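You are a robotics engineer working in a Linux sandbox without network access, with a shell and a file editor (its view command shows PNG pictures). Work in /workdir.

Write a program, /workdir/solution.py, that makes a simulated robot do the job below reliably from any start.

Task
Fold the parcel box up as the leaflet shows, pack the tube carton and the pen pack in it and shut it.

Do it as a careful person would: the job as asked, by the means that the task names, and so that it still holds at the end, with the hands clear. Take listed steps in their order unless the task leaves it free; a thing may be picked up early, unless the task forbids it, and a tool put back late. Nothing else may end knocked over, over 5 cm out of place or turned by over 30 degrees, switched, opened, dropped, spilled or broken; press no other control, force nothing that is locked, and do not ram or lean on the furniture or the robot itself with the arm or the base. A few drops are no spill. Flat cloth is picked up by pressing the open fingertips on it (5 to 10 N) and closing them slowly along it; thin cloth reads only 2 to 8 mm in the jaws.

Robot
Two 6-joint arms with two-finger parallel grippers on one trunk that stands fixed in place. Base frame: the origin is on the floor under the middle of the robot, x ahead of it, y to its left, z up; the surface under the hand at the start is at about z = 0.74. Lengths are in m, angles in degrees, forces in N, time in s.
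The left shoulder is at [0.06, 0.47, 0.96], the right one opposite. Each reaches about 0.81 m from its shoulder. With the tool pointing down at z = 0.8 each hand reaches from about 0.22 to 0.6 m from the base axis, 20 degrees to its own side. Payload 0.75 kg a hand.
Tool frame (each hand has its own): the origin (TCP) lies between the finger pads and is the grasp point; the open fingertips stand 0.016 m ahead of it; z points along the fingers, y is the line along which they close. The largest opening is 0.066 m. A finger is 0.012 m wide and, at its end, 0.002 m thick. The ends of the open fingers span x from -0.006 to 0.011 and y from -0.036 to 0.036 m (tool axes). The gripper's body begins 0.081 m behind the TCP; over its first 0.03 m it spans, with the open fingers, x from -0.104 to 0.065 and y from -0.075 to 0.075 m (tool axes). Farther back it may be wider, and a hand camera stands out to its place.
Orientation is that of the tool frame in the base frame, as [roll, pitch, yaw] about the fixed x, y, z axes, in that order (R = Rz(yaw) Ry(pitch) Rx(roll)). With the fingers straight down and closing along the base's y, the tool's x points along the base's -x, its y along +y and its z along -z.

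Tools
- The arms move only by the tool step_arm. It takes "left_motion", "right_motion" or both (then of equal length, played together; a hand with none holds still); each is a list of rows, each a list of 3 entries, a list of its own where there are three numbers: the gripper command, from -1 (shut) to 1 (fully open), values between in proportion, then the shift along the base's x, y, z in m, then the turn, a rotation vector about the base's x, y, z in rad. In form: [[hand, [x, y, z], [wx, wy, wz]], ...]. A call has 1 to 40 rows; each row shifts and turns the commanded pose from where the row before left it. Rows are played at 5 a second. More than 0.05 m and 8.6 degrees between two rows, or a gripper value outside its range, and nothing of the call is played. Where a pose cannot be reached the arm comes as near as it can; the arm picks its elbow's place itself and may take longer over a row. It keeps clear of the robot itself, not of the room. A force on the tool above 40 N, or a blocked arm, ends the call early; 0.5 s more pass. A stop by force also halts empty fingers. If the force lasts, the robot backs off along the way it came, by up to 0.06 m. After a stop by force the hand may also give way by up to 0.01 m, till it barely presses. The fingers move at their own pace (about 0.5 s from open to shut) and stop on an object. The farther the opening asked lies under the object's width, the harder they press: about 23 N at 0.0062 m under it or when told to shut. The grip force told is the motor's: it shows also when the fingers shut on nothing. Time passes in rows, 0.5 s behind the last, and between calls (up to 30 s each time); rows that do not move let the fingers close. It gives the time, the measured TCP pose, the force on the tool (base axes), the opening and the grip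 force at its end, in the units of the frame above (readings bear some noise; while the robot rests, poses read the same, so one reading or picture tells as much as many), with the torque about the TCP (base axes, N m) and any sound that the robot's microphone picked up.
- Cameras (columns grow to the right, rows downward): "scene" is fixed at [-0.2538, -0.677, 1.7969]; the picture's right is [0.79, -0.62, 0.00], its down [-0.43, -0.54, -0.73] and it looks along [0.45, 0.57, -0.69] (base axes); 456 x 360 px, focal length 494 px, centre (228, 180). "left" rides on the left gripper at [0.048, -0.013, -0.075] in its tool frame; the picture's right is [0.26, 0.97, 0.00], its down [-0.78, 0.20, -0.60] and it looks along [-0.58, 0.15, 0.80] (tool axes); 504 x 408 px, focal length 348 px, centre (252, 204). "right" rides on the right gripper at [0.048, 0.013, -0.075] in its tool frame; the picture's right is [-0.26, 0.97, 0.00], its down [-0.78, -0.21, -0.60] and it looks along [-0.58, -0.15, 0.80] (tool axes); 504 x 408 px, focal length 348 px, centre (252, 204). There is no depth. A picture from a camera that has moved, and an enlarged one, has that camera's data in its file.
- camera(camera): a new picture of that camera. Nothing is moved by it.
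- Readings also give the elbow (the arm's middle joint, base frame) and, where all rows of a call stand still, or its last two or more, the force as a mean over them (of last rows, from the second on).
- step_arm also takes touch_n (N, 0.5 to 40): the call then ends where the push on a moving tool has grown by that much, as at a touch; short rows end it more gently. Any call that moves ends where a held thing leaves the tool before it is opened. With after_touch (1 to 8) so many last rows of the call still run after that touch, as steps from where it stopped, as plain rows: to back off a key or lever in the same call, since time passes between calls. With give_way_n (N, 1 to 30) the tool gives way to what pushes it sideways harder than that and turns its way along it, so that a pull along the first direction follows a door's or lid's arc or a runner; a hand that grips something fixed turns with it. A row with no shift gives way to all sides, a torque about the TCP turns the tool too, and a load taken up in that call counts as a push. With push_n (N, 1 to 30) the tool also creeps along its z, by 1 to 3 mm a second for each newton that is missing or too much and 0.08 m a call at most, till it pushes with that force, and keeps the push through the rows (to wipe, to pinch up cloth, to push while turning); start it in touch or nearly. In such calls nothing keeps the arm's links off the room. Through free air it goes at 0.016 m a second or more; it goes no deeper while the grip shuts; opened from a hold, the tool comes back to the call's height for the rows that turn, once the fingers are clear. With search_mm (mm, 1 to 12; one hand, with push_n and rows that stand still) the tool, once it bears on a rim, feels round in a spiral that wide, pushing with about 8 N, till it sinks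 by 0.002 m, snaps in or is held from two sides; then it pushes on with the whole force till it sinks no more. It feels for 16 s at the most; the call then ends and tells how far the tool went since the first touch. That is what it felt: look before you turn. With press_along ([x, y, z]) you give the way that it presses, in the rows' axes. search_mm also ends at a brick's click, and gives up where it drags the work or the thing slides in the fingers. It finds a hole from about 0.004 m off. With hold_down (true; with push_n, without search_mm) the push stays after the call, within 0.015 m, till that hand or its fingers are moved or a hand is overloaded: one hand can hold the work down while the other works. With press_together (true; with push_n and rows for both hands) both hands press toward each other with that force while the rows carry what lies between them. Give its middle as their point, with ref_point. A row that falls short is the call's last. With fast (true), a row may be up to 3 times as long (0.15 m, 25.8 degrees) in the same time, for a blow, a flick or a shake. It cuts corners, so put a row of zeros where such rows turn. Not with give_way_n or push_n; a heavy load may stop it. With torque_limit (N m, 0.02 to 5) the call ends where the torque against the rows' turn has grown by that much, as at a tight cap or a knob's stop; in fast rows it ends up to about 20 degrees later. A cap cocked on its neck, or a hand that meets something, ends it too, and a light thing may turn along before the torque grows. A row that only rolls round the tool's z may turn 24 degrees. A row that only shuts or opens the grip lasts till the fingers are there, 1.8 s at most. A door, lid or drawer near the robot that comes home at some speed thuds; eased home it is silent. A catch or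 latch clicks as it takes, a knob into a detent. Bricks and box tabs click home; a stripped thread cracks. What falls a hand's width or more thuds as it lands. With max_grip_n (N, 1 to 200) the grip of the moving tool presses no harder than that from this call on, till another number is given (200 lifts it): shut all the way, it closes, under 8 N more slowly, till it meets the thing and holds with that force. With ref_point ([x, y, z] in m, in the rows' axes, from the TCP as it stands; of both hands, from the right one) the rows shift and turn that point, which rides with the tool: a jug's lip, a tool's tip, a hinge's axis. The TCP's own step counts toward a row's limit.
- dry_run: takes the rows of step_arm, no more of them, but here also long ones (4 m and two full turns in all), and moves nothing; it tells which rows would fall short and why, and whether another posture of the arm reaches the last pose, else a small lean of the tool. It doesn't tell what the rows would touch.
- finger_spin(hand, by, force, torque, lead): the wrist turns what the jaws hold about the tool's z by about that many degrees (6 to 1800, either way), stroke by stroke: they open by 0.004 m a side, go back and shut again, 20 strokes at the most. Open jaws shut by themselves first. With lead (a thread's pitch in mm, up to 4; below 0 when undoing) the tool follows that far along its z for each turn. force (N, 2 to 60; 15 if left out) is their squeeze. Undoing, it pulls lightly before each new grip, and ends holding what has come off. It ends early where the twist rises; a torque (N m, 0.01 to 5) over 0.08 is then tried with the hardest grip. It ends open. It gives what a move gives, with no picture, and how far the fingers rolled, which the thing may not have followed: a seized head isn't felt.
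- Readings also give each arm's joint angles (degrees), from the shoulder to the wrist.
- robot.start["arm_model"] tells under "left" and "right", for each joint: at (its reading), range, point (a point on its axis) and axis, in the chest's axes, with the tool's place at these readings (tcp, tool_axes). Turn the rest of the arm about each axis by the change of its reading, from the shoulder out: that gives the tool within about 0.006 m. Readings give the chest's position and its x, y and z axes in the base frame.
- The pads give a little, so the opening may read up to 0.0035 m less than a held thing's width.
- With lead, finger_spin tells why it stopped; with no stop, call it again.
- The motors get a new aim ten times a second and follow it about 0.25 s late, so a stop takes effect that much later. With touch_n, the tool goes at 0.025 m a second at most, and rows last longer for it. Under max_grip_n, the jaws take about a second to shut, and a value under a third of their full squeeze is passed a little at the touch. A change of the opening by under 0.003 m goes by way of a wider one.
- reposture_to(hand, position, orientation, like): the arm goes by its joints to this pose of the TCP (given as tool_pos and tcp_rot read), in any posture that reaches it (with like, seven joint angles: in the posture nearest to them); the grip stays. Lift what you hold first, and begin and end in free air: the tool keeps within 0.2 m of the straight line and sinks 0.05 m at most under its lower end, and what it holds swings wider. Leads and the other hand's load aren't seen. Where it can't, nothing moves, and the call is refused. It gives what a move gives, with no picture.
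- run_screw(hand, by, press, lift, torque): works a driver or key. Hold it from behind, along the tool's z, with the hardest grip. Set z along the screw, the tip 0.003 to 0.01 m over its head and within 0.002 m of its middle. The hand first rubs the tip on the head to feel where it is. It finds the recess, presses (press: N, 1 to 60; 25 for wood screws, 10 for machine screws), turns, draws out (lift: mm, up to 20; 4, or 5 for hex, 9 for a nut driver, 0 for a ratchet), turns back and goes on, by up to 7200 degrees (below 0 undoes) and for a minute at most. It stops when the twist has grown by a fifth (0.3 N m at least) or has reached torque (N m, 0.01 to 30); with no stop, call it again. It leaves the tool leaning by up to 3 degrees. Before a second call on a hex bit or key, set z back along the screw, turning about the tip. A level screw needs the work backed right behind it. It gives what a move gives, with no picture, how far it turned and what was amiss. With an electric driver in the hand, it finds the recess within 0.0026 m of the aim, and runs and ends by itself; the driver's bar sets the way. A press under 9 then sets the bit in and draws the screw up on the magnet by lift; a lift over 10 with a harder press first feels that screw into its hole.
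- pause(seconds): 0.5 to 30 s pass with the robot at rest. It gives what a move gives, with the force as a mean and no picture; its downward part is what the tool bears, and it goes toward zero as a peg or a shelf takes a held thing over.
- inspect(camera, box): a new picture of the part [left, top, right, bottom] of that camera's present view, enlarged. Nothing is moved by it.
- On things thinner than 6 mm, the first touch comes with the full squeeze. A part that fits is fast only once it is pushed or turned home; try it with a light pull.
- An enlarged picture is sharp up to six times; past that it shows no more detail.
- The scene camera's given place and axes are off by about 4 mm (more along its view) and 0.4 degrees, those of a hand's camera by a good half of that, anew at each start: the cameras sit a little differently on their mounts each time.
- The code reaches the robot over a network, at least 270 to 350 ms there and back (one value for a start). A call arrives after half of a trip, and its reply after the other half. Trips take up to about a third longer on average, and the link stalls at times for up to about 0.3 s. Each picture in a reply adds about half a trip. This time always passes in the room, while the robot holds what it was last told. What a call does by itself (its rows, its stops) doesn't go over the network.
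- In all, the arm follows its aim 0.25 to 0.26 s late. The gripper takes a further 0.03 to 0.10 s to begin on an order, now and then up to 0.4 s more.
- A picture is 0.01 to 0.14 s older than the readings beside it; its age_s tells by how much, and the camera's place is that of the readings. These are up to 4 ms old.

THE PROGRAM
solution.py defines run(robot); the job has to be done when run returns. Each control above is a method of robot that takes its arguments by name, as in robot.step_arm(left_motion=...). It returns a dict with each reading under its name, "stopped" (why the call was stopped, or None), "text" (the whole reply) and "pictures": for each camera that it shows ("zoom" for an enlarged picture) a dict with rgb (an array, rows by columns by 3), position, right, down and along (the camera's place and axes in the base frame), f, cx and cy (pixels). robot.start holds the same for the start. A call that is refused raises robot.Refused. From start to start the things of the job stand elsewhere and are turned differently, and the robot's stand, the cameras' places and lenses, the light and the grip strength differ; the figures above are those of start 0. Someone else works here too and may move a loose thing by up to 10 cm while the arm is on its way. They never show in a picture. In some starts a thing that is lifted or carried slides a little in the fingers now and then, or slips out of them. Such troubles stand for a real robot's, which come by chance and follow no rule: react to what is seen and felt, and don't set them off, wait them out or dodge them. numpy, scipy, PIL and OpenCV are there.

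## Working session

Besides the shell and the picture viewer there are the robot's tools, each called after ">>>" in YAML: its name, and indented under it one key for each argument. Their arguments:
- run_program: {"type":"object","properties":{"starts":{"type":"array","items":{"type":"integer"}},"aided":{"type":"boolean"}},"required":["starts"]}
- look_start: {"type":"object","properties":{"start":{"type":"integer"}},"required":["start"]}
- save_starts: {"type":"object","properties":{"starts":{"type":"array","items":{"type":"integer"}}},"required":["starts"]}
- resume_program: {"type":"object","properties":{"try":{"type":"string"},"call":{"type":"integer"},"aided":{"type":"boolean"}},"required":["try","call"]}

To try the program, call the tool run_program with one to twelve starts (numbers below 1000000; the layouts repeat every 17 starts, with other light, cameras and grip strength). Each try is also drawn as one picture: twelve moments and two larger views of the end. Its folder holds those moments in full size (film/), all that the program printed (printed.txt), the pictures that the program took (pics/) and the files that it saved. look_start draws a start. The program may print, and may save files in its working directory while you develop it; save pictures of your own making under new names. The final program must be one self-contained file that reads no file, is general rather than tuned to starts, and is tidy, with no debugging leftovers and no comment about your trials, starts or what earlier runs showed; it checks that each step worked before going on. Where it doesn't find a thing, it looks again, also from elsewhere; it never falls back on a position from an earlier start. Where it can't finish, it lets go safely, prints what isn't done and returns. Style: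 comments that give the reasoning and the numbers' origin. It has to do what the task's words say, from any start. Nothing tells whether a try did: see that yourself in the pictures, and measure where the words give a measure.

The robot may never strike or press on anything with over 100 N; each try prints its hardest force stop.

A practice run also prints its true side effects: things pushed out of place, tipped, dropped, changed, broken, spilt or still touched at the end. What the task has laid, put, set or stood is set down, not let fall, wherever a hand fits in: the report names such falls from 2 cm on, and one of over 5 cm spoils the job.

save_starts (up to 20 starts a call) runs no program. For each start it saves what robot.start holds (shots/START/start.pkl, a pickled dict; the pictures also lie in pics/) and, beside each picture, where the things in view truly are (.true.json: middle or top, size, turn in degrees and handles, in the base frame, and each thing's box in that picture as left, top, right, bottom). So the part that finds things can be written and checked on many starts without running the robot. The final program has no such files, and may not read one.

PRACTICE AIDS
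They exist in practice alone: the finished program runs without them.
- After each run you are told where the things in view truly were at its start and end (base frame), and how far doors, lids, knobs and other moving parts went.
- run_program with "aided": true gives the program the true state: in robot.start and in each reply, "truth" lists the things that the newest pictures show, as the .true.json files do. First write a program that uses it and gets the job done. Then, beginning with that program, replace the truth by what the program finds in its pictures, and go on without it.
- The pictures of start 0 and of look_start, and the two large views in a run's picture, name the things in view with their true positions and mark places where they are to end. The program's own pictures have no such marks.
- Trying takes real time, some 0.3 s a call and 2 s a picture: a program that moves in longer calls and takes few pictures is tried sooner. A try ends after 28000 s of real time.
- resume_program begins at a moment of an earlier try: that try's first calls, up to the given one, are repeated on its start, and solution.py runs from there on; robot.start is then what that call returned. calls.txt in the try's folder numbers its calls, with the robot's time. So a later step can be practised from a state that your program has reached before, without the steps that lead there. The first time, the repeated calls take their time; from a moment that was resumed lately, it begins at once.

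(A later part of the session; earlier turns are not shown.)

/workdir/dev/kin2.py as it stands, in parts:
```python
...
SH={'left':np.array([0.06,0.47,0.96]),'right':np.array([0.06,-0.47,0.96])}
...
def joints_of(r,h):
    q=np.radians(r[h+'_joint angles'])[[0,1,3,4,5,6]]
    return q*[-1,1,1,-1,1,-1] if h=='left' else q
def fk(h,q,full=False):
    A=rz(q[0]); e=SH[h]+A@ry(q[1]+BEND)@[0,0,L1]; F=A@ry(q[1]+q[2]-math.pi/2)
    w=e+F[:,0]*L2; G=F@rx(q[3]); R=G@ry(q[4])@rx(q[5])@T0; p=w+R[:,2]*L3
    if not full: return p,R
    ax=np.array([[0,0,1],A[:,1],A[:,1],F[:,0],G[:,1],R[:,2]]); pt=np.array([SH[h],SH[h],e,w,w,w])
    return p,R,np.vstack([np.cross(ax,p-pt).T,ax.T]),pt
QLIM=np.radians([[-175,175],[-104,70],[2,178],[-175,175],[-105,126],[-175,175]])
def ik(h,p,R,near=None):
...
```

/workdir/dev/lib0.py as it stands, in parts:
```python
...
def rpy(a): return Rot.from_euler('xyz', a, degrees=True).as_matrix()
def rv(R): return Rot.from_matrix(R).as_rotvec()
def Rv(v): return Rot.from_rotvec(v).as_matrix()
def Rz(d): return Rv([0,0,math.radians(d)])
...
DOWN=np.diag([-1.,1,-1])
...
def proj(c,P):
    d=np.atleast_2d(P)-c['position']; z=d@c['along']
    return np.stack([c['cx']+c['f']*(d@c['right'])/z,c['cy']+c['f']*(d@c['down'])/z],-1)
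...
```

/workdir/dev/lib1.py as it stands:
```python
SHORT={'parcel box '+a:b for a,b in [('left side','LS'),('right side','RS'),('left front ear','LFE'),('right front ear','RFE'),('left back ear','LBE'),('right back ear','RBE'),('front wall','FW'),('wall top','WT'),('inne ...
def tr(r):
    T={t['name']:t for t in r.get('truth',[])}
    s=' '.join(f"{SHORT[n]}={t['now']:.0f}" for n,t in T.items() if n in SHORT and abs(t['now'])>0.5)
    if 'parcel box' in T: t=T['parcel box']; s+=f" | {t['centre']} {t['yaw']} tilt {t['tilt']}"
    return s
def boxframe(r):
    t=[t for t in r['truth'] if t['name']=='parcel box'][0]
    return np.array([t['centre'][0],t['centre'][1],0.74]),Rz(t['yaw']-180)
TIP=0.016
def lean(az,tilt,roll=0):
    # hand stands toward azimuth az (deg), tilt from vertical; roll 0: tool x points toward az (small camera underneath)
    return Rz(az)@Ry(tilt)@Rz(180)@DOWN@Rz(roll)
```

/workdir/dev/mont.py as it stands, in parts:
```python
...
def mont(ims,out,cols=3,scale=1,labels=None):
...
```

View /workdir/m.png

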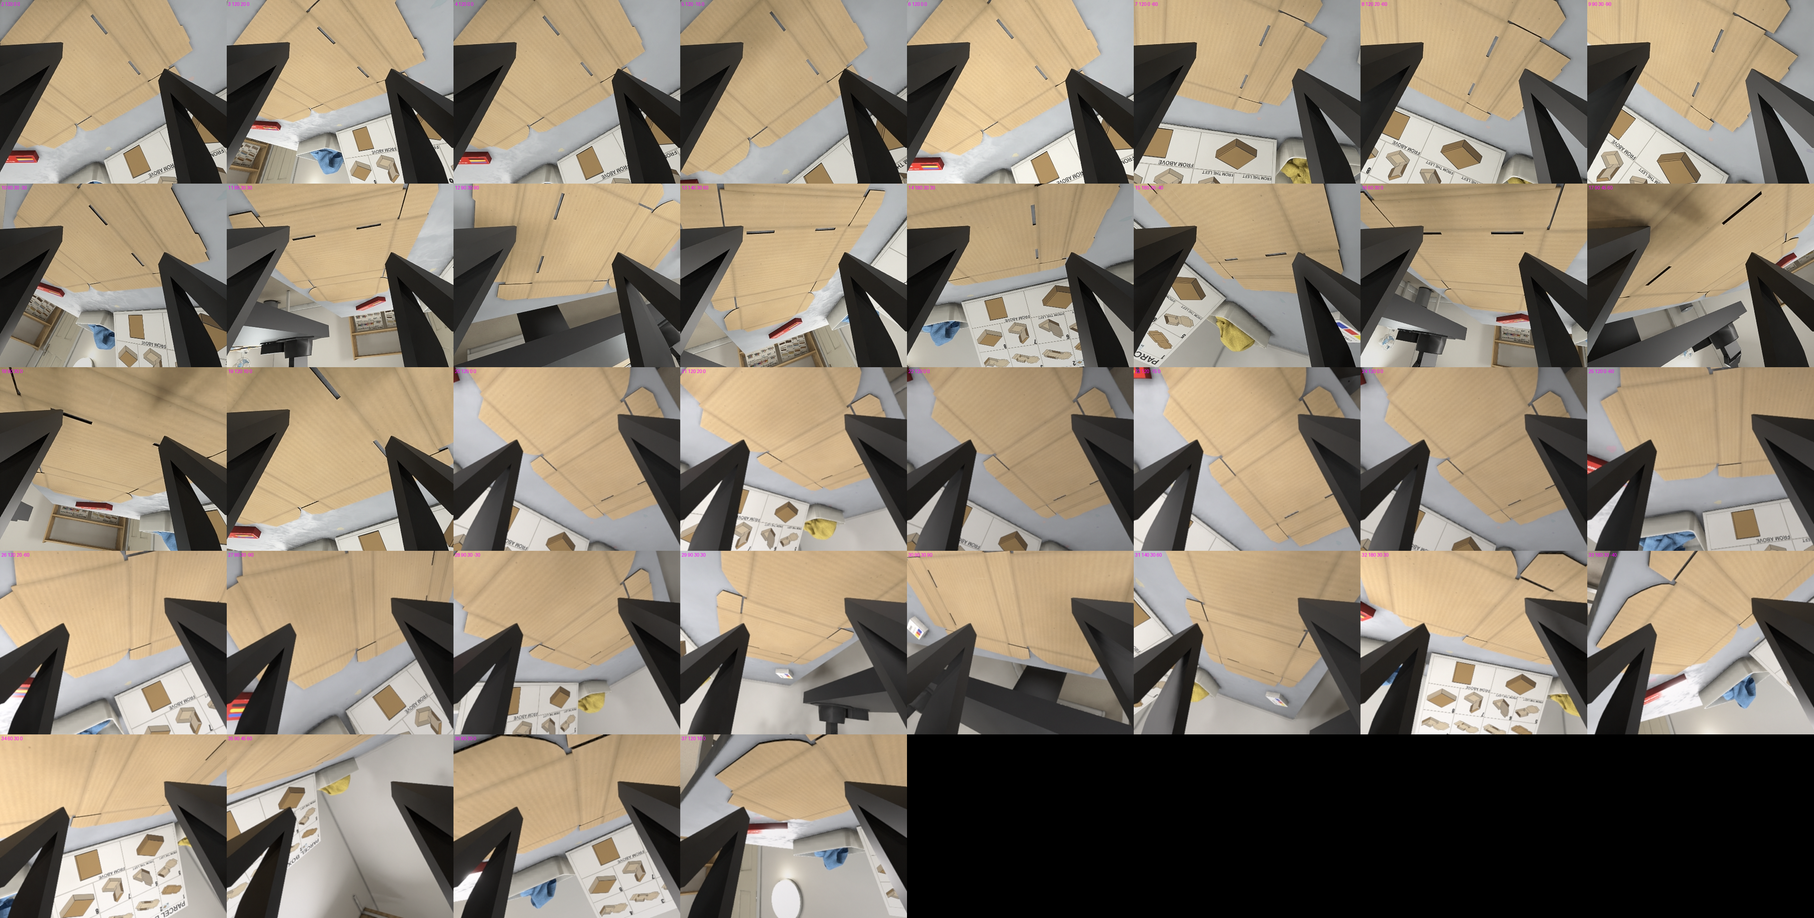

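```bash
cd /workdir; cat > dev/vis.py <<'EOF'
import cv2
from scipy import ndimage
CARD=0.0026
HALF=[(0,176),(32,176),(34,179),(66,179),(68,176),(85.7,176),(88.5,133.3),(88.7,126.6),(92.8,126.6),(92.8,87),(91.3,81.3),(91.3,78.5),(94.5,78.5),(94.5,136.3),(124.3,136.3),(134.5,116.6),(134.5,78.5),(136.2,78.5),(136.2,-79),(134.3,-79),(134.3,-111),(124.3,-130.7),(94.4,-130.7),(94.4,-79),(91.2,-79),(91.2,-127.5),(86.8,-127.5),(86.8,-133.5),(93.5,-135),(101.5,-140.5),(109,-148),(116.5,-159.5),(123.5,-173.7),(123.5,-258.7),(87,-272.6),(87,-279.5),(81.8,-279.5),(70.3,-316),(0,-316)]
OUTLINE=np.array(HALF+[(-u,v) for u,v in HALF[-2:0:-1]])/1e3   # clockwise
SLOTS=[np.array([(a,72.3),(b,72.3),(b,77),(a,77)])/1e3 for a,b in((32,68.7),(-68.7,-32))]
def edge_samples(polys,step=0.004):
    P=[];N=[]
    for poly in polys:
        for a,b in zip(poly,np.roll(poly,-1,0)):
            L=np.linalg.norm(b-a); t=(b-a)/L
            n=int(L/step)
            if L<0.004: continue
            for k in range(max(n,1)):
                P.append(a+(b-a)*(k+.5)/max(n,1)); N.append([-t[1],t[0]])
    return np.array(P),np.array(N)
EP,EN=edge_samples([OUTLINE]+SLOTS)
def cam_of(pic):
    R=np.stack([pic['right'],pic['down'],pic['along']],1)
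    return np.array(pic['position'],float),Rot.from_matrix(R).as_matrix()
def project(pic,pose,P):
    d=(P-pose[0])@pose[1]
    z=np.maximum(d[...,2],1e-3)
    return np.stack([pic['cx']-.5+pic['f']*d[...,0]/z,pic['cy']-.5+pic['f']*d[...,1]/z],-1)
def bil(img,q):
    return cv2.remap(img,q[...,0].astype(np.float32),q[...,1].astype(np.float32),cv2.INTER_LINEAR,borderMode=cv2.BORDER_REPLICATE)
def tanness(rgb):
    a=rgb.astype(np.float32); return a[...,0]-a[...,2]
def fit_flat(pic,pose,o,B,ranges=(40,40,25,25,15,10,6,4,3,3),prior=(0.01,0.06)):
    f=cv2.GaussianBlur(tanness(pic['rgb']),(0,0),0.8); H,W=f.shape
    dark=(pic['rgb'].max(2)<85).astype(np.uint8)
    big=cv2.dilate(cv2.morphologyEx(dark,cv2.MORPH_OPEN,np.ones((13,13),np.uint8)),np.ones((9,9),np.uint8)).astype(np.float32)
    P=o+np.c_[EP,np.full(len(EP),CARD)]@B.T; N=np.c_[EN,np.zeros(len(EN))]@B.T; T=np.cross(N,[0,0,1])
    # where the side face is hidden the visible edge is the top one, too
    x=np.zeros(6); at=lambda x:(pose[0]+x[:3],Rv(x[3:])@pose[1])
    for rg in ranges:
        c=at(x); q=project(pic,c,P); t=project(pic,c,P+T*1e-4)-q; t/=np.linalg.norm(t,axis=1)[:,None]+1e-12
        n=np.c_[t[:,1],-t[:,0]]; n*=np.sign(((project(pic,c,P+N*1e-4)-q)*n).sum(1))[:,None]
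        s=np.arange(-rg-1,rg+1.1,0.5); Q=q[:,None]+n[:,None]*s[None,:,None]
        v=bil(f,Q); g=v[:,:-4]-v[:,4:]; ss=s[2:-2]
        bad=(bil(big,Q)[:,2:-2]>0)|(Q[:,2:-2,0]<2)|(Q[:,2:-2,0]>W-3)|(Q[:,2:-2,1]<2)|(Q[:,2:-2,1]>H-3)
        g[bad]=0; gs=np.minimum(g,25)+0.1*g; k=(gs*np.exp(-(ss/rg)**2*.7)).argmax(1); i=np.arange(len(k))
        ok=(g[i,k]>10)&(((P-c[0])@c[1][:,2])>0.02)
        kk=np.clip(k[:,None]+np.arange(-3,4),0,len(ss)-1); w=np.maximum(g[i[:,None],kk],0)**2+1e-9; d=(w*ss[kk]).sum(1)/w.sum(1)
        tgt=((q*n).sum(1)+d)[ok]; res=lambda x:(project(pic,at(x),P[ok])*n[ok]).sum(1)-tgt
        pw=np.r_[[1/prior[0]]*3,[1/prior[1]]*3]
        for it in range(5):
            r=res(x); J=np.stack([(res(x+np.eye(6)[j]*1e-5)-r)/1e-5 for j in range(6)],1)
            sg=max(rg/4,0.5); w=1/(1+(r/sg)**2)/(sg*3)**2
            A=J.T@(J*w[:,None])+np.diag(pw**2); x=x-np.linalg.solve(A,J.T@(w*r)+pw**2*x)
    r=res(x)
    return at(x),x,(abs(r)<1).sum(),ok.sum(),np.sqrt(np.diag(np.linalg.inv(A)))
def draw_flat(pic,pose,o,B,col=(255,0,255),im=None):
    im=pic['rgb'].copy() if im is None else im
    P=o+np.c_[EP,np.full(len(EP),CARD)]@B.T
    for q in project(pic,pose,P):
        if abs(q).max()<2000: cv2.circle(im,(int(round(q[0])),int(round(q[1]))),1,col,-1)
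    return im
EOF
cat > dev/t.py <<'EOF'
for f in('lib0','kin2','lib1','vis'): exec(open(f'dev/{f}.py').read())
import sys; sys.path.insert(0,'dev'); from mont import mont
np.set_printoptions(precision=1)
L=pickle.load(open('runs/008_start1/log.pkl','rb'))
o=np.array([0.4242,0.0268,0.74]);B=Rz(-7.8);ims=[];out=[]
for i,e in enumerate(L):
    pic=e['pic'];p0=cam_of(pic);pose,x,n,m,sd=fit_flat(pic,p0,o,B)
    ims.append(draw_flat(pic,pose,o,B))
    h=e['cam']
    if h=='scene': print(i,n,m,x[:3]*1e3,np.degrees(x[3:]));continue
    r=e['read'];p=np.array(r[h+'_tool_pos']);R=rpy(r[h+'_tcp_rot']);tip=p+R[:,2]*TIP
    dR=Rv(x[3:]);tip2=pose[0]+dR@(tip-p0[0])
    q=joints_of(r,h);q2=ik(h,tip2-dR@R[:,2]*TIP,dR@R,q)
    print(i,e['tag'].ljust(11),n,m,'tip',(tip2-tip)*1e3,'q',np.degrees(q).round(),'dq',np.degrees(q2-q) if q2 is not None else 0,'sd',(sd[:3].max()*1e3).round(1))
    out.append((h,q,tip,R,tip2,dR@R,n,m,sd))
pickle.dump(out,open('cal8.pkl','wb'))
mont([ims[i] for i in (2,3,7,9,11,12,20,22,25,27,29,32)],'m.png',4,0.8)
EOF
python3 dev/t.py
```

```text
0 293 320 [-1.2  1.4  0.6] [ 0.3 -0.1  0.2]
1 334 379 [-1.8  3.3  0.3] [ 0.3 -0.1  0.2]
2 120 0 0     251 253 tip [ 1.3 -0.5 -0.8] q [-45.  24.  80.  -1.  76.  15.] dq [-0.5  0.   0.   1.3 -0.3  0.8] sd 2.6
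3 120 20 0    257 264 tip [ 0.2 -0.  -0.3] q [-40.   8. 116. -13.  39.  29.] dq [-0.4 -0.1  0.1  1.1 -0.2  1.1] sd 1.1
4 120 0 0     248 254 tip [ 1.4 -0.5 -0.7] q [-45.  24.  80.  -1.  76.  16.] dq [-0.5  0.1 -0.1  1.3 -0.2  0.8] sd 2.6
5 120 -15 0   252 257 tip [ 0.4 -1.6 -1.5] q [-47.  54.  26.   2. 115.  13.] dq [-0.6 -0.3  0.8  1.4 -0.9  0.6] sd 2.5
6 120 0 0     251 254 tip [ 1.2 -0.5 -0.6] q [-45.  26.  79.  -1.  77.  15.] dq [-0.5  0.   0.   1.4 -0.3  0.7] sd 2.3
7 120 0 -60   180 181 tip [ 1.2 -0.3 -1. ] q [-54.  30.  72.   0.  79. -54.] dq [-0.6 -0.2  0.6  1.6 -0.8  0.5] sd 2.2
8 120 20 -60  178 179 tip [-0.3 -0.3 -0.1] q [-52.  13. 110.  -4.  39. -49.] dq [-0.5 -0.3  0.4  1.8 -0.6  0.4] sd 1.6
9 90 30 -90   186 187 tip [-0.5  1.3 -1.3] q [-36.  12. 113. -36.  42. -11.] dq [-0.3 -0.2  0.3  1.2 -0.4  0.8] sd 1.4
10 90 30 -30   251 258 tip [-1.2  1.1 -1.8] q [-26.  16. 114. -41.  45.  63.] dq [-0.3 -0.1  0.1  1.3 -0.2  0.9] sd 1.2
11 90 30 30    329 336 tip [-1.7  0.3 -2. ] q [-22.  26.  97. -36.  53. 120.] dq [-0.6 -0.  -0.1  1.7  0.1  0.3] sd 0.8
12 90 30 90    257 261 tip [-2.2  0.1 -1.9] q [-26.  33.  79. -31.  60. 168.] dq [-0.8 -0.3  0.2  2.1 -0.3  0.1] sd 1.3
13 140 30 60   347 364 tip [-1.4 -2.2  0.5] q [-42.  13. 121.  -0.  18.  58.] dq [-0.5 -0.1  0.   1.1 -0.1  1.1] sd 0.7
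14 180 30 30   154 156 tip [-1.  -2.8  0.8] q [-69.  21. 109.  40.  46. -66.] dq [-0.6 -0.1  0.5  1.9 -0.6  0.3] sd 1.4
15 180 30 -40  174 174 tip [-1.4 -2.1  0.6] q [ -72.   32.   90.   37.   55. -132.] dq [-0.7 -0.1  0.7  2.3 -0.5 -0.2] sd 1.8
16 60 30 0     237 245 tip [-1.2  0.6 -2.7] q [-25.  45.  70. -32.  72. 106.] dq [-0.5  0.1 -0.3  1.6  0.2  0.5] sd 0.5
17 90 45 60    252 255 tip [-3.9  0.9 -3. ] q [-25.  41.  96. -65.  45. 174.] dq [-0.5 -0.2 -0.   2.3 -0.2 -0.1] sd 0.7
18 90 30 0     201 208 tip [-1.6  1.3 -2.2] q [-31.  35. 100. -44.  40.  91.] dq [-0.3  0.   0.1  1.5 -0.1  1. ] sd 0.7
19 120 10 0    172 176 tip [ 0.8  0.3 -0.3] q [-45.  33.  91.  -5.  48.  18.] dq [-0.2 -0.1  0.2  1.1 -0.3  1.3] sd 1.3
20 120 0 0     269 272 tip [-2.2  2.6 -0.3] q [ 43.  16.  93.   1.  72. -17.] dq [ 0.6 -0.6  0.9 -0.5 -1.1  1.1] sd 1.6
21 120 20 0    236 240 tip [-1.9  2.1  0.2] q [ 37.   0. 125.  14.  38. -33.] dq [ 0.9 -0.5  0.7 -1.  -1.2  1.6] sd 1.1
22 120 0 0     272 273 tip [-1.9  2.7 -0.2] q [ 44.  16.  94.   1.  71. -17.] dq [ 0.7 -0.5  0.8 -0.5 -1.1  1. ] sd 1.6
23 120 -15 0   271 271 tip [-1.9  2.6 -0.8] q [ 47.  36.  59.  -2. 100. -14.] dq [ 0.5 -0.6  1.1 -0.2 -1.2  0.9] sd 2.0
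24 120 0 0     265 270 tip [-2.1  2.8  0. ] q [ 44.  17.  92.   1.  72. -17.] dq [ 0.7 -0.6  0.8 -0.5 -1.1  1.1] sd 1.5
25 120 0 -60   156 162 tip [-3.3  4.5 -0.7] q [53. 20. 87.  0. 73. 53.] dq [ 0.9 -0.4  0.8 -0.4 -1.3  1.2] sd 2.0
26 120 20 -60  142 151 tip [-3.4  4.5  1.1] q [ 50.   5. 121.   6.  36.  46.] dq [ 1.  -0.3  0.5 -0.8 -1.2  1.6] sd 1.4
27 90 30 -90   147 152 tip [-2.7  2.  -0.7] q [ 32.   5. 123.  39.  42.   5.] dq [ 0.9 -0.6  1.   0.  -1.7  0.4] sd 1.5
28 90 30 -30   243 246 tip [-2.6  0.  -1.7] q [ 21.  10. 123.  43.  45. -70.] dq [ 0.7 -0.7  1.2 -0.1 -1.7  0.5] sd 1.1
29 90 30 30    248 252 tip [-1.2 -0.1 -1.3] q [  18.   20.  107.   38.   51. -127.] dq [ 0.6 -0.8  1.3 -0.4 -2.   0.5] sd 1.1
30 90 30 90    200 210 tip [ 1.3  2.8 -0.2] q [  22.   25.   92.   33.   57. -174.] dq [ 0.7 -0.5  0.7 -0.6 -1.8  0.8] sd 1.5
31 140 30 60   258 276 tip [-1.3  2.5  1.4] q [ 39.   5. 132.   5.  15. -66.] dq [ 0.9 -0.4  0.5 -3.5 -1.1  3.9] sd 1.1
32 180 30 30   179 189 tip [-5.8  5.4 -0.4] q [ 70.  14. 121. -44.  42.  72.] dq [ 1.1  0.   0.  -0.1 -0.4  1. ] sd 1.3
33 180 30 -40  163 166 tip [-5.1  7.7 -1.2] q [ 73.  24. 104. -40.  50. 138.] dq [ 0.9  0.5 -0.4 -0.5 -0.4  1.1] sd 1.6
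34 60 30 0     112 123 tip [-2.3  3.9  0.5] q [ 50.  16. 124. -11.   5.  37.] dq [ 0.4  0.   0.4 -1.3 -1.3  1.2] sd 4.7
35 90 45 60    102 108 tip [-2.7  1.6  0.5] q [ 50.  36. 136. -11. -64.  12.] dq [-0.   0.4  0.1 -0.9 -1.3 -0.1] sd 9.6
36 90 30 0     102 110 tip [-3.6  0.4  0.5] q [ 69.  23. 121. 111. -29. -45.] dq [ 1.2  0.2 -0.1  0.  -1.7  0.7] sd 2.6
37 120 10 0    131 139 tip [-4.6 -0.3 -0.1] q [ 75.  38.  85. 147. -76. -62.] dq [ 0.8  0.5 -0.4 -0.2 -1.5  0.8] sd 1.5
```

View /workdir/m.png

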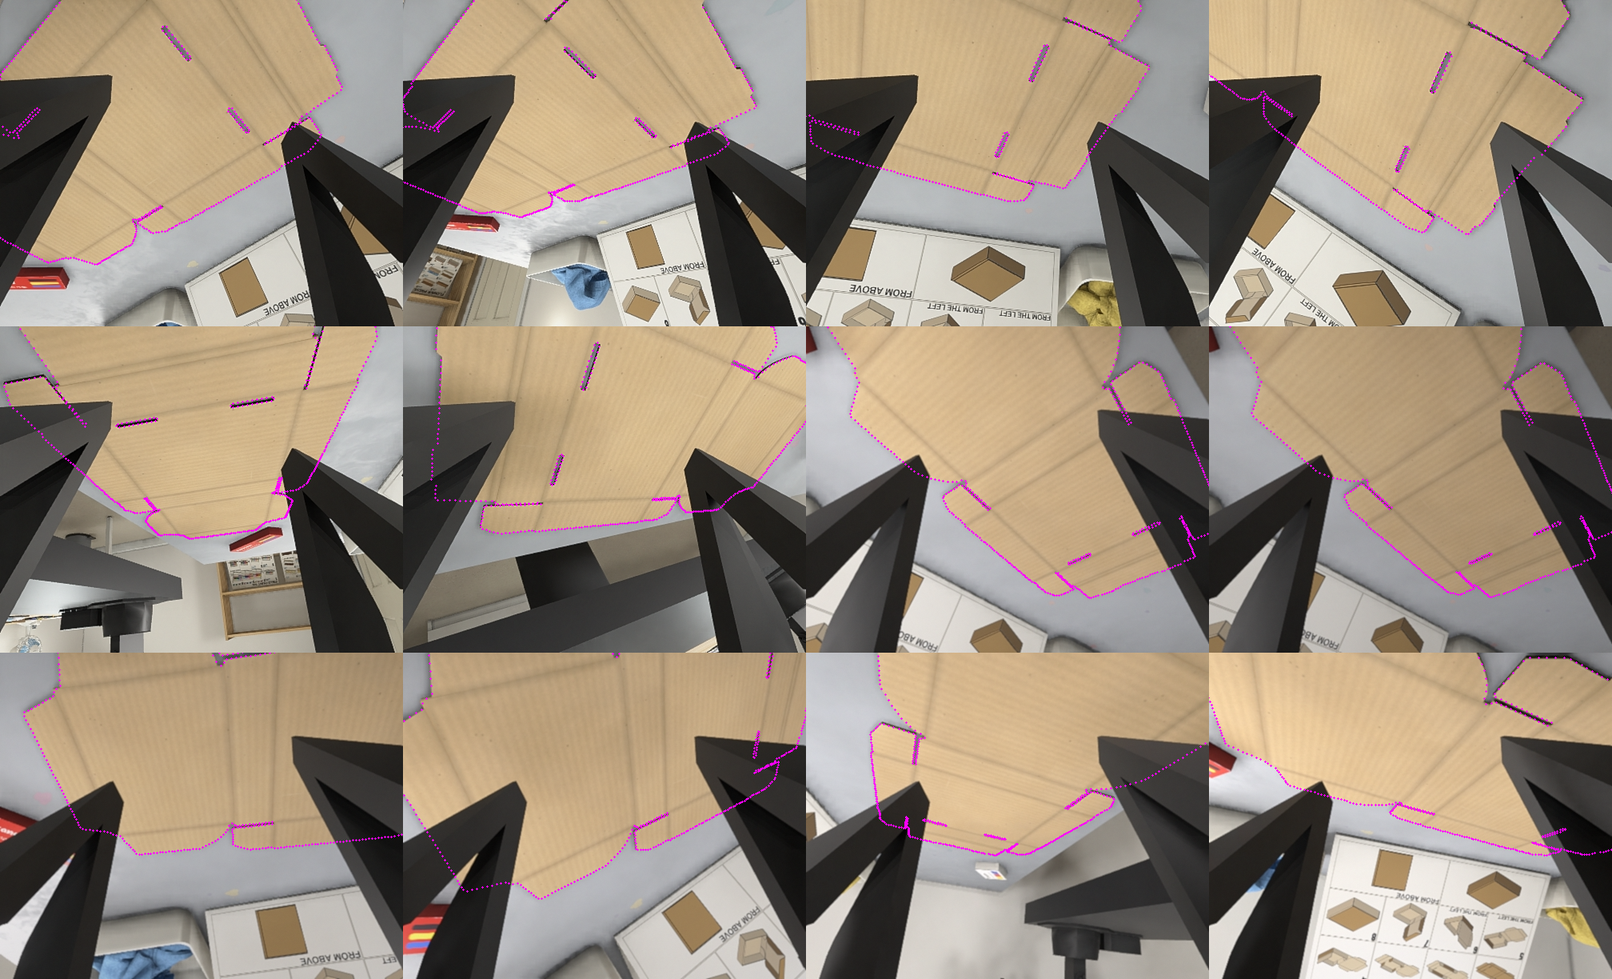

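```bash
cd /workdir; cat > dev/t.py <<'EOF'
for f in('lib0','kin2','lib1','vis'): exec(open(f'dev/{f}.py').read())
np.set_printoptions(precision=2)
L=pickle.load(open('runs/008_start1/log.pkl','rb'))
o=np.array([0.424,0.027,0.74]);B=Rz(-8)
for h,s,c in(('left',1,o+B@[0,0.04,0]),('right',-1,o+B@[0,-0.14,0])):
  X=[];Y=[];prev=None
  for e in L:
    if e['cam']!=h: continue
    az,tilt,roll=map(int,e['tag'].split())
    d={(120,20,-60):.2,(90,30,-90):.2,(90,30,-30):.2,(90,30,30):.2,(90,30,90):.2,(140,30,60):.18,(180,30,30):.18,(180,30,-40):.18,(60,30,0):.15,(90,45,60):.1,(90,30,0):.1,(120,10,0):.1}.get((az,tilt,roll),.22)
    R=lean(s*az,tilt,s*roll);p=c-(R@[-0.58,0,0.8])*d*0.6-R[:,2]*d*0.4
    r=e['read'];q=joints_of(r,h);qc=ik(h,p,R,q);qm=ik(h,np.array(r[h+'_tool_pos']),rpy(r[h+'_tcp_rot']),q)
    lag=np.degrees(qm-qc)
    if prev is not None and abs(lag).max()<8:
        _,Rm,J,pt=fk(h,qm,True)
        sg=np.clip(np.degrees(qm-prev)/1,-1,1)
        f=[[np.cross(cm-pt[j],[0,0,-1])@J[3:,j] for j in range(6)] for cm in(pt[3]+Rm[:,2]*0.1,pt[3]+Rm[:,2]*0.1-Rm[:,0]*0.1)]
        X.append((np.array(f[0]),np.array(f[1])-f[0],sg));Y.append(lag)
    prev=qm
  X=np.array(X);Y=np.array(Y);print(h,len(X))
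  for j in range(6):
    A=np.c_[X[:,:,j],np.ones(len(X))];k=np.linalg.solve(A.T@A+1e-6*np.eye(4),A.T@Y[:,j]);print(j,k,'res',(A@k-Y[:,j]).std().round(2),'raw',Y[:,j].std().round(2))
EOF
python3 dev/t.py
```

```text
left 17
0 [ 0.    0.   -0.1   0.24] res 0.38 raw 0.39
1 [ 0.79 -6.8  -0.62 -0.01] res 0.44 raw 0.77
2 [-1.15 10.16 -0.53  0.06] res 0.53 raw 0.88
3 [ 45.89 -24.47  -0.24  -0.55] res 1.38 raw 1.8
4 [ 13.36 -12.36  -0.31   1.23] res 0.65 raw 1.02
5 [-0.    1.15 -0.96  0.13] res 1.62 raw 1.88
right 13
0 [ 0.    0.   -0.13  0.01] res 0.23 raw 0.27
1 [ 6.67 -1.99 -0.72 -2.6 ] res 0.34 raw 0.64
2 [-10.13   4.69  -0.55   2.49] res 0.4 raw 0.66
3 [ 27.69 -17.47  -0.09   0.49] res 1.21 raw 1.46
4 [ 1.09 -8.48 -0.65  1.39] res 0.67 raw 0.93
5 [ 0.    9.4  -0.83 -0.06] res 1.35 raw 1.63
```

```bash
cd /workdir; cat > dev/t.py <<'EOF'
for f in('lib0','kin2','lib1','vis'): exec(open(f'dev/{f}.py').read())
np.set_printoptions(precision=1)
L=pickle.load(open('runs/008_start1/log.pkl','rb'))
o=np.array([0.424,0.027,0.74]);B=Rz(-8)
band=np.radians([.15,.7,.45,.2,.35,.3])
for h,s,c in(('left',1,o+B@[0,0.04,0]),('right',-1,o+B@[0,-0.14,0])):
  prev=None
  for e in L:
    if e['cam']!=h: continue
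    az,tilt,roll=map(int,e['tag'].split())
    d={(120,20,-60):.2,(90,30,-90):.2,(90,30,-30):.2,(90,30,30):.2,(90,30,90):.2,(140,30,60):.18,(180,30,30):.18,(180,30,-40):.18,(60,30,0):.15,(90,45,60):.1,(90,30,0):.1,(120,10,0):.1}.get((az,tilt,roll),.22)
    R=lean(s*az,tilt,s*roll);p=c-(R@[-0.58,0,0.8])*d*0.6-R[:,2]*d*0.4
    r=e['read'];q=joints_of(r,h);pm=np.array(r[h+'_tool_pos']);Rm=rpy(r[h+'_tcp_rot'])
    if prev is not None and np.linalg.norm(pm-p)<0.02:
        _,_,J,pt=fk(h,q,True);sg=np.clip(np.degrees(q-prev)/1,-1,1);fr=J@(-band*sg)
        print(h[0],e['tag'].ljust(11),'dp',(pm-p)*1e3,'-fr',(pm-p-fr[:3])*1e3,'dR-fr',np.degrees(rv(Rm@R.T)-fr[3:]),'z',R[:,2])
    prev=q
EOF
python3 dev/t.py
```

```text
l 120 20 0    dp [-2.9  1.7 -2.9] -fr [-2.9  2.8  0.1] dR-fr [-0.4  1.2 -0.4] z [ 0.2 -0.3 -0.9]
l 120 0 0     dp [-1.5  4.6  0.5] -fr [-1.5  3.8 -3. ] dR-fr [-0.   1.3  0.2] z [ 0.  0. -1.]
l 120 -15 0   dp [1.6 3.7 0.5] -fr [ 0.9  3.4 -3.6] dR-fr [-0.1  1.   0.4] z [-0.1  0.2 -1. ]
l 120 0 0     dp [-1.6  2.6 -6.4] -fr [-1.6  3.4 -2.9] dR-fr [-0.   1.4 -0.1] z [ 0.  0. -1.]
l 120 0 -60   dp [-1.2  4.3  1.3] -fr [-1.4  3.5 -2.4] dR-fr [ 0.7 -0.2  0. ] z [ 0.  0. -1.]
l 120 20 -60  dp [-3.   0.5 -4.7] -fr [-2.8  1.5 -1.3] dR-fr [0.6 0.  0.1] z [ 0.2 -0.3 -0.9]
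l 90 30 -90   dp [0.4 2.2 2.5] -fr [-1.7  3.9  4.9] dR-fr [ 0.1 -0.4  0.2] z [-0.  -0.5 -0.9]
l 90 30 -30   dp [-2.4  1.2  5.3] -fr [-6.   3.1 -1.1] dR-fr [-0.3  2.   0. ] z [-0.  -0.5 -0.9]
l 90 30 30    dp [-5.3  1.   1.3] -fr [-4.4  2.  -2.4] dR-fr [ 0.5  2.4 -0.7] z [-0.  -0.5 -0.9]
l 90 30 90    dp [-2.8  4.3 -0.9] -fr [-3.4  3.3 -5.3] dR-fr [ 1.7  1.9 -0.7] z [-0.  -0.5 -0.9]
l 140 30 60   dp [ 0.   1.9 -5.8] -fr [-1.1  1.7 -2.4] dR-fr [ 0.   1.8 -0.2] z [ 0.4 -0.3 -0.9]
l 180 30 30   dp [-1.8  2.8  1.6] -fr [-1.6  1.8 -1.2] dR-fr [ 0.4  0.  -0.5] z [ 0.5 -0.  -0.9]
l 180 30 -40  dp [-2.   4.2  0.9] -fr [-3.2  3.5 -3.1] dR-fr [ 1.3 -0.5  0.3] z [ 0.5 -0.  -0.9]
l 60 30 0     dp [-3.8  0.1  0.1] -fr [-3.5  0.6 -3.6] dR-fr [ 0.3  2.6 -0. ] z [-0.3 -0.4 -0.9]
l 90 45 60    dp [-4.   2.5 -8.1] -fr [-3.5  2.6 -4.1] dR-fr [ 1.3  1.8 -0.6] z [-0.  -0.7 -0.7]
l 90 30 0     dp [ -7.1   4.8 -10.7] -fr [-7.5  4.7 -7.2] dR-fr [0.4 2.3 0.1] z [-0.  -0.5 -0.9]
l 120 10 0    dp [-3.3  3.3 -2.4] -fr [-1.5  0.3  5.6] dR-fr [-0.9  0.6 -0.1] z [ 0.1 -0.2 -1. ]
r 120 20 0    dp [-3.3  2.3  0.5] -fr [-3.5  1.2  2.9] dR-fr [-0.   1.   0.3] z [ 0.2  0.3 -0.9]
r 120 0 0     dp [-4.3 -0.1  0.2] -fr [-4.1  0.8 -2.7] dR-fr [ 0.2  1.2 -0.2] z [ 0.  0. -1.]
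r 120 -15 0   dp [-2.7 -0.5  1.9] -fr [-2.8  0.2 -1.6] dR-fr [-0.   1.2 -0.3] z [-0.1 -0.2 -1. ]
r 120 0 0     dp [-1.6  0.5 -4.7] -fr [-1.9 -0.3 -1.7] dR-fr [-0.   1.3 -0. ] z [ 0.  0. -1.]
r 120 0 -60   dp [-1.  -3.1  1.2] -fr [-1.  -1.8 -2. ] dR-fr [-0.4  0.2 -0. ] z [ 0.  0. -1.]
r 120 20 -60  dp [-3.   1.  -3.4] -fr [-2.9 -0.1 -0.6] dR-fr [-0.1  0.2  0. ] z [ 0.2  0.3 -0.9]
r 90 30 -90   dp [-1.1  0.4  5.9] -fr [-3.9 -1.4  4.7] dR-fr [ 0.2 -0.  -0. ] z [-0.   0.5 -0.9]
r 90 30 -30   dp [-4.7 -0.3  3.6] -fr [-6.6 -1.  -0.6] dR-fr [ 0.4  2.2 -0. ] z [-0.   0.5 -0.9]
r 90 30 30    dp [-5.9  0.8  1.8] -fr [-5.1 -0.  -1.4] dR-fr [-0.3  2.1  0.7] z [-0.   0.5 -0.9]
r 90 30 90    dp [-3.3 -3.2  0.6] -fr [-3.7 -2.1 -3.3] dR-fr [-1.6  1.9  0.3] z [-0.   0.5 -0.9]
r 140 30 60   dp [-3.2 -1.8 -1.6] -fr [-4.3 -1.7  1.3] dR-fr [-0.2  1.6  0.5] z [ 0.4  0.3 -0.9]
r 180 30 30   dp [-2.1 -3.9  2.9] -fr [-1.8 -2.9  0.6] dR-fr [-0.1 -0.1  0.4] z [ 0.5  0.  -0.9]
r 180 30 -40  dp [-0.7 -4.9  1.2] -fr [-1.6 -4.2 -2.3] dR-fr [-1.1 -0.5 -0.2] z [ 0.5  0.  -0.9]
```

```bash
cd /workdir
cat > dev/mot.py <<'EOF'
BAND=np.radians([.15,.7,.45,.2,.35,.3])
KJ=np.array([43,265,227,10,37,10.4])
class Arm:
    def __init__(s,h,r):
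        s.h=h; s.dq=np.zeros(6); s.g=1.0; s.F=np.zeros(3)
        s.bp=np.zeros(3); s.bw=np.zeros(3); s.s=np.zeros(6)
        s.read(r); s.cp,s.cR=s.rp.copy(),s.rR.copy(); s.ap,s.aR=s.p.copy(),s.R.copy(); s.aq=s.q.copy(); s.iq=s.q.copy()
    def read(s,r):
        h=s.h; s.rp=np.array(r[h+'_tool_pos']); s.rR=rpy(r[h+'_tcp_rot']); s.q=joints_of(r,h)
        s.f=np.array(r.get(h+'_mean force',r[h+'_ft_force'])); s.w=r[h+'_grip_width']
        e=s.err(s.q); s.p=s.rp+e[0]; s.R=e[1]@s.rR
    def err(s,q):
        p0,R0=fk(s.h,q); p1,R1=fk(s.h,q+s.dq); return p1-p0,R1@R0.T
    def at(s,pt): return s.p+s.R@pt
    def row(s,p,R,g,F):
        q=ik(s.h,p,R,s.aq)
        if q is None: raise RuntimeError(f'unreachable {s.h} {p}')
        s.aq=q; s.ap,s.aR,s.g,s.F=p,R,g,F
        e=s.err(q); ip=p-e[0]-s.bp; iR=Rv(-s.bw)@e[1].T@R
        iq=ik(s.h,ip,iR,q); iq=q if iq is None else iq
        s.s=np.clip(s.s+(iq-s.iq)/np.radians(0.1),-1,1); s.iq=iq; s.ip,s.iR=ip,iR
        J=fk(s.h,q,True)[2]; d=J@(BAND*s.s+J[:3].T@F/KJ)
        cp=ip+d[:3]; cR=Rv(d[3:])@iR
        out=[float(g),(cp-s.cp).tolist(),rv(cR@s.cR.T).tolist()]; s.cp,s.cR=cp,cR
        return out
    def learn(s):
        s.bp=s.rp-s.ip; s.bw=rv(s.rR@s.iR.T)
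def W_(p=None,R=None,pt=None,g=None,F=None,n=None): return dict(p=p,R=R,pt=pt,g=g,F=F,n=n)
class Rig:
    def __init__(s,robot):
        s.robot=robot; s.r=robot.start; s.log=[]
        s.a={h:Arm(h,s.r) for h in SH}; s.L=s.a['left']; s.Rt=s.a['right']
    def rows(s,a,ways,speed):
        out=[]
        for w in ways:
            pt=np.zeros(3) if w['pt'] is None else np.array(w['pt'],float)
            R0=a.aR; P0=a.ap+R0@pt; g0=a.g; F0=a.F
            R1=R0 if w['R'] is None else w['R']; P1=P0 if w['p'] is None else np.array(w['p'],float)
            g1=g0 if w['g'] is None else w['g']; F1=F0 if w['F'] is None else np.array(w['F'],float)
            turn=rv(R1@R0.T)
            n=w['n'] or max(1,math.ceil(np.linalg.norm(P1-P0)/speed),math.ceil(np.linalg.norm(turn)/math.radians(6)),math.ceil(np.linalg.norm(F1-F0)/4))
            for k in range(1,n+1):
                R=Rv(turn*k/n)@R0
                out.append(a.row(P0+(P1-P0)*k/n-R@pt,R,g0+(g1-g0)*k/n,F0+(F1-F0)*k/n))
        return out
    def go(s,left=None,right=None,speed=0.03,free=False,tag='',**kw):
        m={}
        for h,w in(('left',left),('right',right)):
            if w is not None: m[h]=s.rows(s.a[h],[w] if isinstance(w,dict) else w,speed)
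        n=max(map(len,m.values()))
        for h in m: m[h]+=[[m[h][-1][0],[0,0,0],[0,0,0]]]*(n-len(m[h]))
        for i in range(0,n,40):
            s.r=s.robot.step_arm(**{h+'_motion':v[i:i+40] for h,v in m.items()},**kw)
            for a in s.a.values(): a.read(s.r)
            if s.r['stopped']:
                print('STOP',s.r['stopped'][:90])
                for a in s.a.values(): a.cp,a.cR=a.rp.copy(),a.rR.copy(); a.ap,a.aR=a.p.copy(),a.R.copy(); a.F=np.zeros(3)
                break
        s.log.append(dict(tag=tag,cp={h:a.cp for h,a in s.a.items()},cR={h:a.cR for h,a in s.a.items()},read={k:v for k,v in s.r.items() if k not in('pictures','text')}))
        if free:
            for h in m: s.a[h].learn()
        return s.r
    def settle(s,*hs,tol=0.001,n=3):
        for k in range(n):
            bad=[h for h in hs if np.linalg.norm(s.a[h].p-s.a[h].ap)>tol or np.linalg.norm(rv(s.a[h].R@s.a[h].aR.T))>0.02]
            if not bad: break
            s.go(**{h:W_(n=2) for h in bad},free=True)
    def pic(s,cam,box=None,tag=''):
        r=s.robot.camera(camera=cam) if box is None else s.robot.inspect(camera=cam,box=[int(x) for x in box])
        p=list(r['pictures'].values())[0]
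        s.log.append(dict(tag=tag,cam=cam,pic=p,read={k:v for k,v in s.r.items() if k not in('pictures','text')},truth=r.get('truth')))
        return p
    def save(s): pickle.dump(s.log,open('log.pkl','wb'))
def grip(w): return float(np.clip(w/0.066*2-1,-1,1))
EOF
cat > dev/x1.py <<'EOF'
np.set_printoptions(precision=1)
def setup(robot):
    b=Rig(robot)
    b.L.dq=np.radians([-.45,-.1,.1,1.5,-.2,.7]); b.Rt.dq=np.radians([.8,-.5,.8,-.4,-1.3,1.0])
    b.go(left=W_([0.25,0.5,1.0],DOWN),right=W_([0.25,-0.42,1.0],DOWN),free=True)
    b.pic('scene'); b.go(left=W_()); return b
def st(b,h,pt,tag=''):
    a=b.a[h];o,B=boxframe(b.r)
    print(tag,'tip',B.T@(a.at(pt)-o)*1e3,'err',B.T@(a.at(pt)-a.ap-a.aR@pt)*1e3,'F',B.T@a.f,tr(b.r)[:-7])
def BW(b):
    o,B=boxframe(b.r); return (lambda u,v,z: o+B@np.array([u,v,z])/1e3),B
TP=np.array([0,0,TIP])
EOF
cat > dev/e7.py <<'EOF'
def run(robot):
  b=setup(robot)
  try:
    W,B=BW(b)
    b.go(right=W_(W(0,-40,20),lean(-120,30),TP,-1),left=W_(W(0,200,60),B@lean(90,10,90),TP,0),free=True); b.settle('right');st(b,'right',TP,'above')
    b.go(right=[W_(W(0,-40,5),pt=TP),W_(F=[0,0,-18])],speed=0.005);st(b,'right',TP,'hold')
    for tilt,Fz,Fin in((55,8,8),(10,3,4),(30,8,8)):
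        print('--',tilt,Fz,Fin)
        W,B=BW(b); R=B@lean(90,tilt,90); w=0.04; pt=np.array([0,(w/2+0.001)*np.sign(-R[2,1]),TIP])
        b.go(left=[W_(W(0,190,40),R,pt,grip(w),F=[0,0,0]),W_(W(0,190,12),pt=pt)],free=True); b.settle('left');st(b,'left',pt,'above')
        b.go(left=[W_(W(0,190,0),pt=pt),W_(F=[0,0,-Fz])],speed=0.004);st(b,'left',pt,'down')
        b.go(left=W_(F=B@[0,-Fz*0.8,-Fz]));
        for v in(182,176,170,164): b.go(left=W_(W(0,v,0),pt=pt),speed=0.003);st(b,'left',pt,'in')
        b.pic('left')
        v=(B.T@(b.L.at(pt)-W(0,0,0)))[1]*1e3
        b.go(left=W_(W(0,v,0),pt=pt,F=B@[0,-Fin,0]));st(b,'left',pt,'unload')
        for z in(4,8,14,22,30): b.go(left=W_(W(0,v-z*z/150,z),pt=pt),speed=0.003);st(b,'left',pt,'up')
        b.go(left=W_(W(0,210,40),pt=pt,F=[0,0,0]));st(b,'left',pt,'off')
        if 'FW=' in tr(b.r): 
            print('press flat')
            b.go(left=[W_(W(0,165,90),pt=pt),W_(W(0,165,0),pt=pt),W_(W(0,165,40),pt=pt)],speed=0.01);st(b,'left',pt,'flat')
  finally: b.save()
EOF
cat dev/lib0.py dev/kin2.py dev/lib1.py dev/mot.py dev/x1.py dev/e7.py > solution.py
```

```text
(no output)
```

>>> run_program:
  starts: [1]
  aided: true

```text
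start 1: the program crashed; ended at 17 s after 8 calls; force stops 0; side effects: post box is still touched; picture: runs/009_start1/film.png
truly, at the start (base frame, m): parcel box middle [0.424, 0.027, 0.741], turned 172.0 degrees; tube carton middle [0.349, 0.321, 0.749], turned -64.0 degrees; parcel box inside top [0.424, 0.025, 0.743], turned 172.0 degrees; pen pack middle [0.441, -0.358, 0.749], turned 44.0 degrees; parcel box right front ear middle [0.326, 0.148, 0.741], turned to -0.0 degrees (shut 90.0, open 0.0); parcel box inner wall middle [0.445, 0.181, 0.741], turned to 0.0 degrees (shut 90.0, open 0.0); parcel box wall top middle [0.442, 0.156, 0.741], turned to -0.0 degrees (shut 90.0, open 0.0); parcel box front wall middle [0.438, 0.13, 0.741], turned to -0.0 degrees (shut 90.0, open 0.0); parcel box right lid wing middle [0.294, -0.164, 0.741], turned to 0.0 degrees (shut 90.0, open 0.0); parcel box lid middle [0.398, -0.175, 0.741], turned to 0.0 degrees (shut 90.0, open 0.0); parcel box back wall middle [0.411, -0.077, 0.741], turned to -0.0 degrees (shut 90.0, open 0.0); parcel box left front ear middle [0.552, 0.117, 0.741], turned to -0.0 degrees (shut 90.0, open 0.0); parcel box lid flap middle [0.385, -0.269, 0.741], turned to 0.0 degrees (shut 90.0, open 0.0); parcel box left lid wing middle [0.501, -0.191, 0.741], turned to 0.0 degrees (shut 90.0, open 0.0); parcel box left side middle [0.538, 0.012, 0.741], turned to 0.0 degrees (shut 90.0, open 0.0); parcel box left back ear middle [0.524, -0.091, 0.741], turned to 0.0 degrees (shut 90.0, open 0.0)
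truly, at the end (base frame, m): parcel box middle [0.424, 0.027, 0.741], turned 172.0 degrees; tube carton middle [0.349, 0.321, 0.749], turned -64.0 degrees; parcel box inside top [0.424, 0.025, 0.743], turned 172.0 degrees; pen pack middle [0.441, -0.358, 0.749], turned 44.0 degrees; parcel box back wall middle [0.411, -0.077, 0.741], turned to 0.1 degrees (shut 90.0, open 0.0); parcel box inner wall middle [0.445, 0.181, 0.742], turned to -0.0 degrees (shut 90.0, open 0.0); parcel box right side middle [0.311, 0.042, 0.741], turned to 0.1 degrees (shut 90.0, open 0.0); parcel box left side middle [0.537, 0.012, 0.741], turned to 0.1 degrees (shut 90.0, open 0.0); parcel box left back ear middle [0.524, -0.091, 0.741], turned to 0.1 degrees (shut 90.0, open 0.0); parcel box wall top middle [0.441, 0.156, 0.742], turned to -0.0 degrees (shut 90.0, open 0.0); parcel box front wall middle [0.438, 0.13, 0.742], turned to 0.1 degrees (shut 90.0, open 0.0); parcel box lid middle [0.398, -0.175, 0.742], turned to -0.1 degrees (shut 90.0, open 0.0); parcel box right front ear middle [0.325, 0.147, 0.742], turned to -0.0 degrees (shut 90.0, open 0.0); parcel box right lid wing middle [0.294, -0.164, 0.742], turned to 0.0 degrees (shut 90.0, open 0.0); parcel box left lid wing middle [0.501, -0.192, 0.742], turned to 0.0 degrees (shut 90.0, open 0.0); parcel box left front ear middle [0.551, 0.117, 0.742], turned to -0.0 degrees (shut 90.0, open 0.0)
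truly, parts that move: parcel box right front ear turns from 90 (shut) to 0 (open) degrees: -0 at the start, -0 to -0 on the way, -0 at the end; parcel box inner wall turns from 90 (shut) to 0 (open) degrees: 0 at the start, 0 to 0 on the way, -0 at the end; parcel box wall top turns from 90 (shut) to 0 (open) degrees: -0 at the start, -0 to -0 on the way, -0 at the end; parcel box front wall turns from 90 (shut) to 0 (open) degrees: -0 at the start, -0 to 0.1 on the way, 0.1 at the end; parcel box right lid wing turns from 90 (shut) to 0 (open) degrees: 0 at the start, 0 to 0 on the way, 0 at the end; parcel box lid turns from 90 (shut) to 0 (open) degrees: 0 at the start, -0.1 to 0 on the way, -0.1 at the end; parcel box back wall turns from 90 (shut) to 0 (open) degrees: -0 at the start, -0 to 0.1 on the way, 0.1 at the end; parcel box left front ear turns from 90 (shut) to 0 (open) degrees: -0 at the start, -0 to -0 on the way, -0 at the end
above tip [  0.2 -39.3  19.7] err [ 0.2  0.7 -0.3] F [ 1.4  1.8 -2. ]  | [0.424, 0.027, 0.741] 172.0
hold tip [ -0.6 -42.    9.4] err [-0.6 -2.   4.4] F [ 3.3  5.2 20.4]  | [0.424, 0.027, 0.741] 172.0
-- 55 8 8
Traceback (most recent call last):
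  File "solution.py", line 193, in run
    b.go(left=[W_(W(0,190,40),R,pt,grip(w),F=[0,0,0]),W_(W(0,190,12),pt=pt)],free=True); b.settle('left');st(b,'left',pt,'above')
    ~~~~^^^^^^^^^^^^^^^^^^^^^^^^^^^^^^^^^^^^^^^^^^^^^^^^^^^^^^^^^^^^^^^^^^^^^^^^^^^^^^^
  File "solution.py", line 150, in go
    s.r=s.robot.step_arm(**{h+'_motion':v[i:i+40] for h,v in m.items()},**kw)
        ~~~~~~~~~~~~~~~~^^^^^^^^^^^^^^^^^^^^^^^^^^^^^^^^^^^^^^^^^^^^^^^^^^^^^
Refused: row 1 steps farther than a row can; nothing moved
```

```bash
cd /workdir; head -n -14 runs/009*/printed.txt
```

```text
above tip [  0.2 -39.3  19.7] err [ 0.2  0.7 -0.3] F [ 1.4  1.8 -2. ]  | [0.424, 0.027, 0.741] 172.0
hold tip [ -0.6 -42.    9.4] err [-0.6 -2.   4.4] F [ 3.3  5.2 20.4]  | [0.424, 0.027, 0.741] 172.0
-- 55 8 8
Traceback (most recent call last):
```

```bash
cd /workdir; python3 - <<'EOF'
s=open('dev/mot.py').read()
s=s.replace("if q is None: raise RuntimeError(f'unreachable {s.h} {p}')","if q is None or (q<QLIM[:,0]+0.03).any() or (q>QLIM[:,1]-0.03).any(): raise RuntimeError(f'unreachable {s.h} {p} {q if q is None else np.degrees(q)}')")
open('dev/mot.py','w').write(s)
EOF
sed -i 's/lean(90,10,90)/lean(90,10,-90)/; s/lean(90,tilt,90)/lean(90,tilt,-90)/' dev/e7.py
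cat dev/lib0.py dev/kin2.py dev/lib1.py dev/mot.py dev/x1.py dev/e7.py > solution.py
```

```text
(no output)
```

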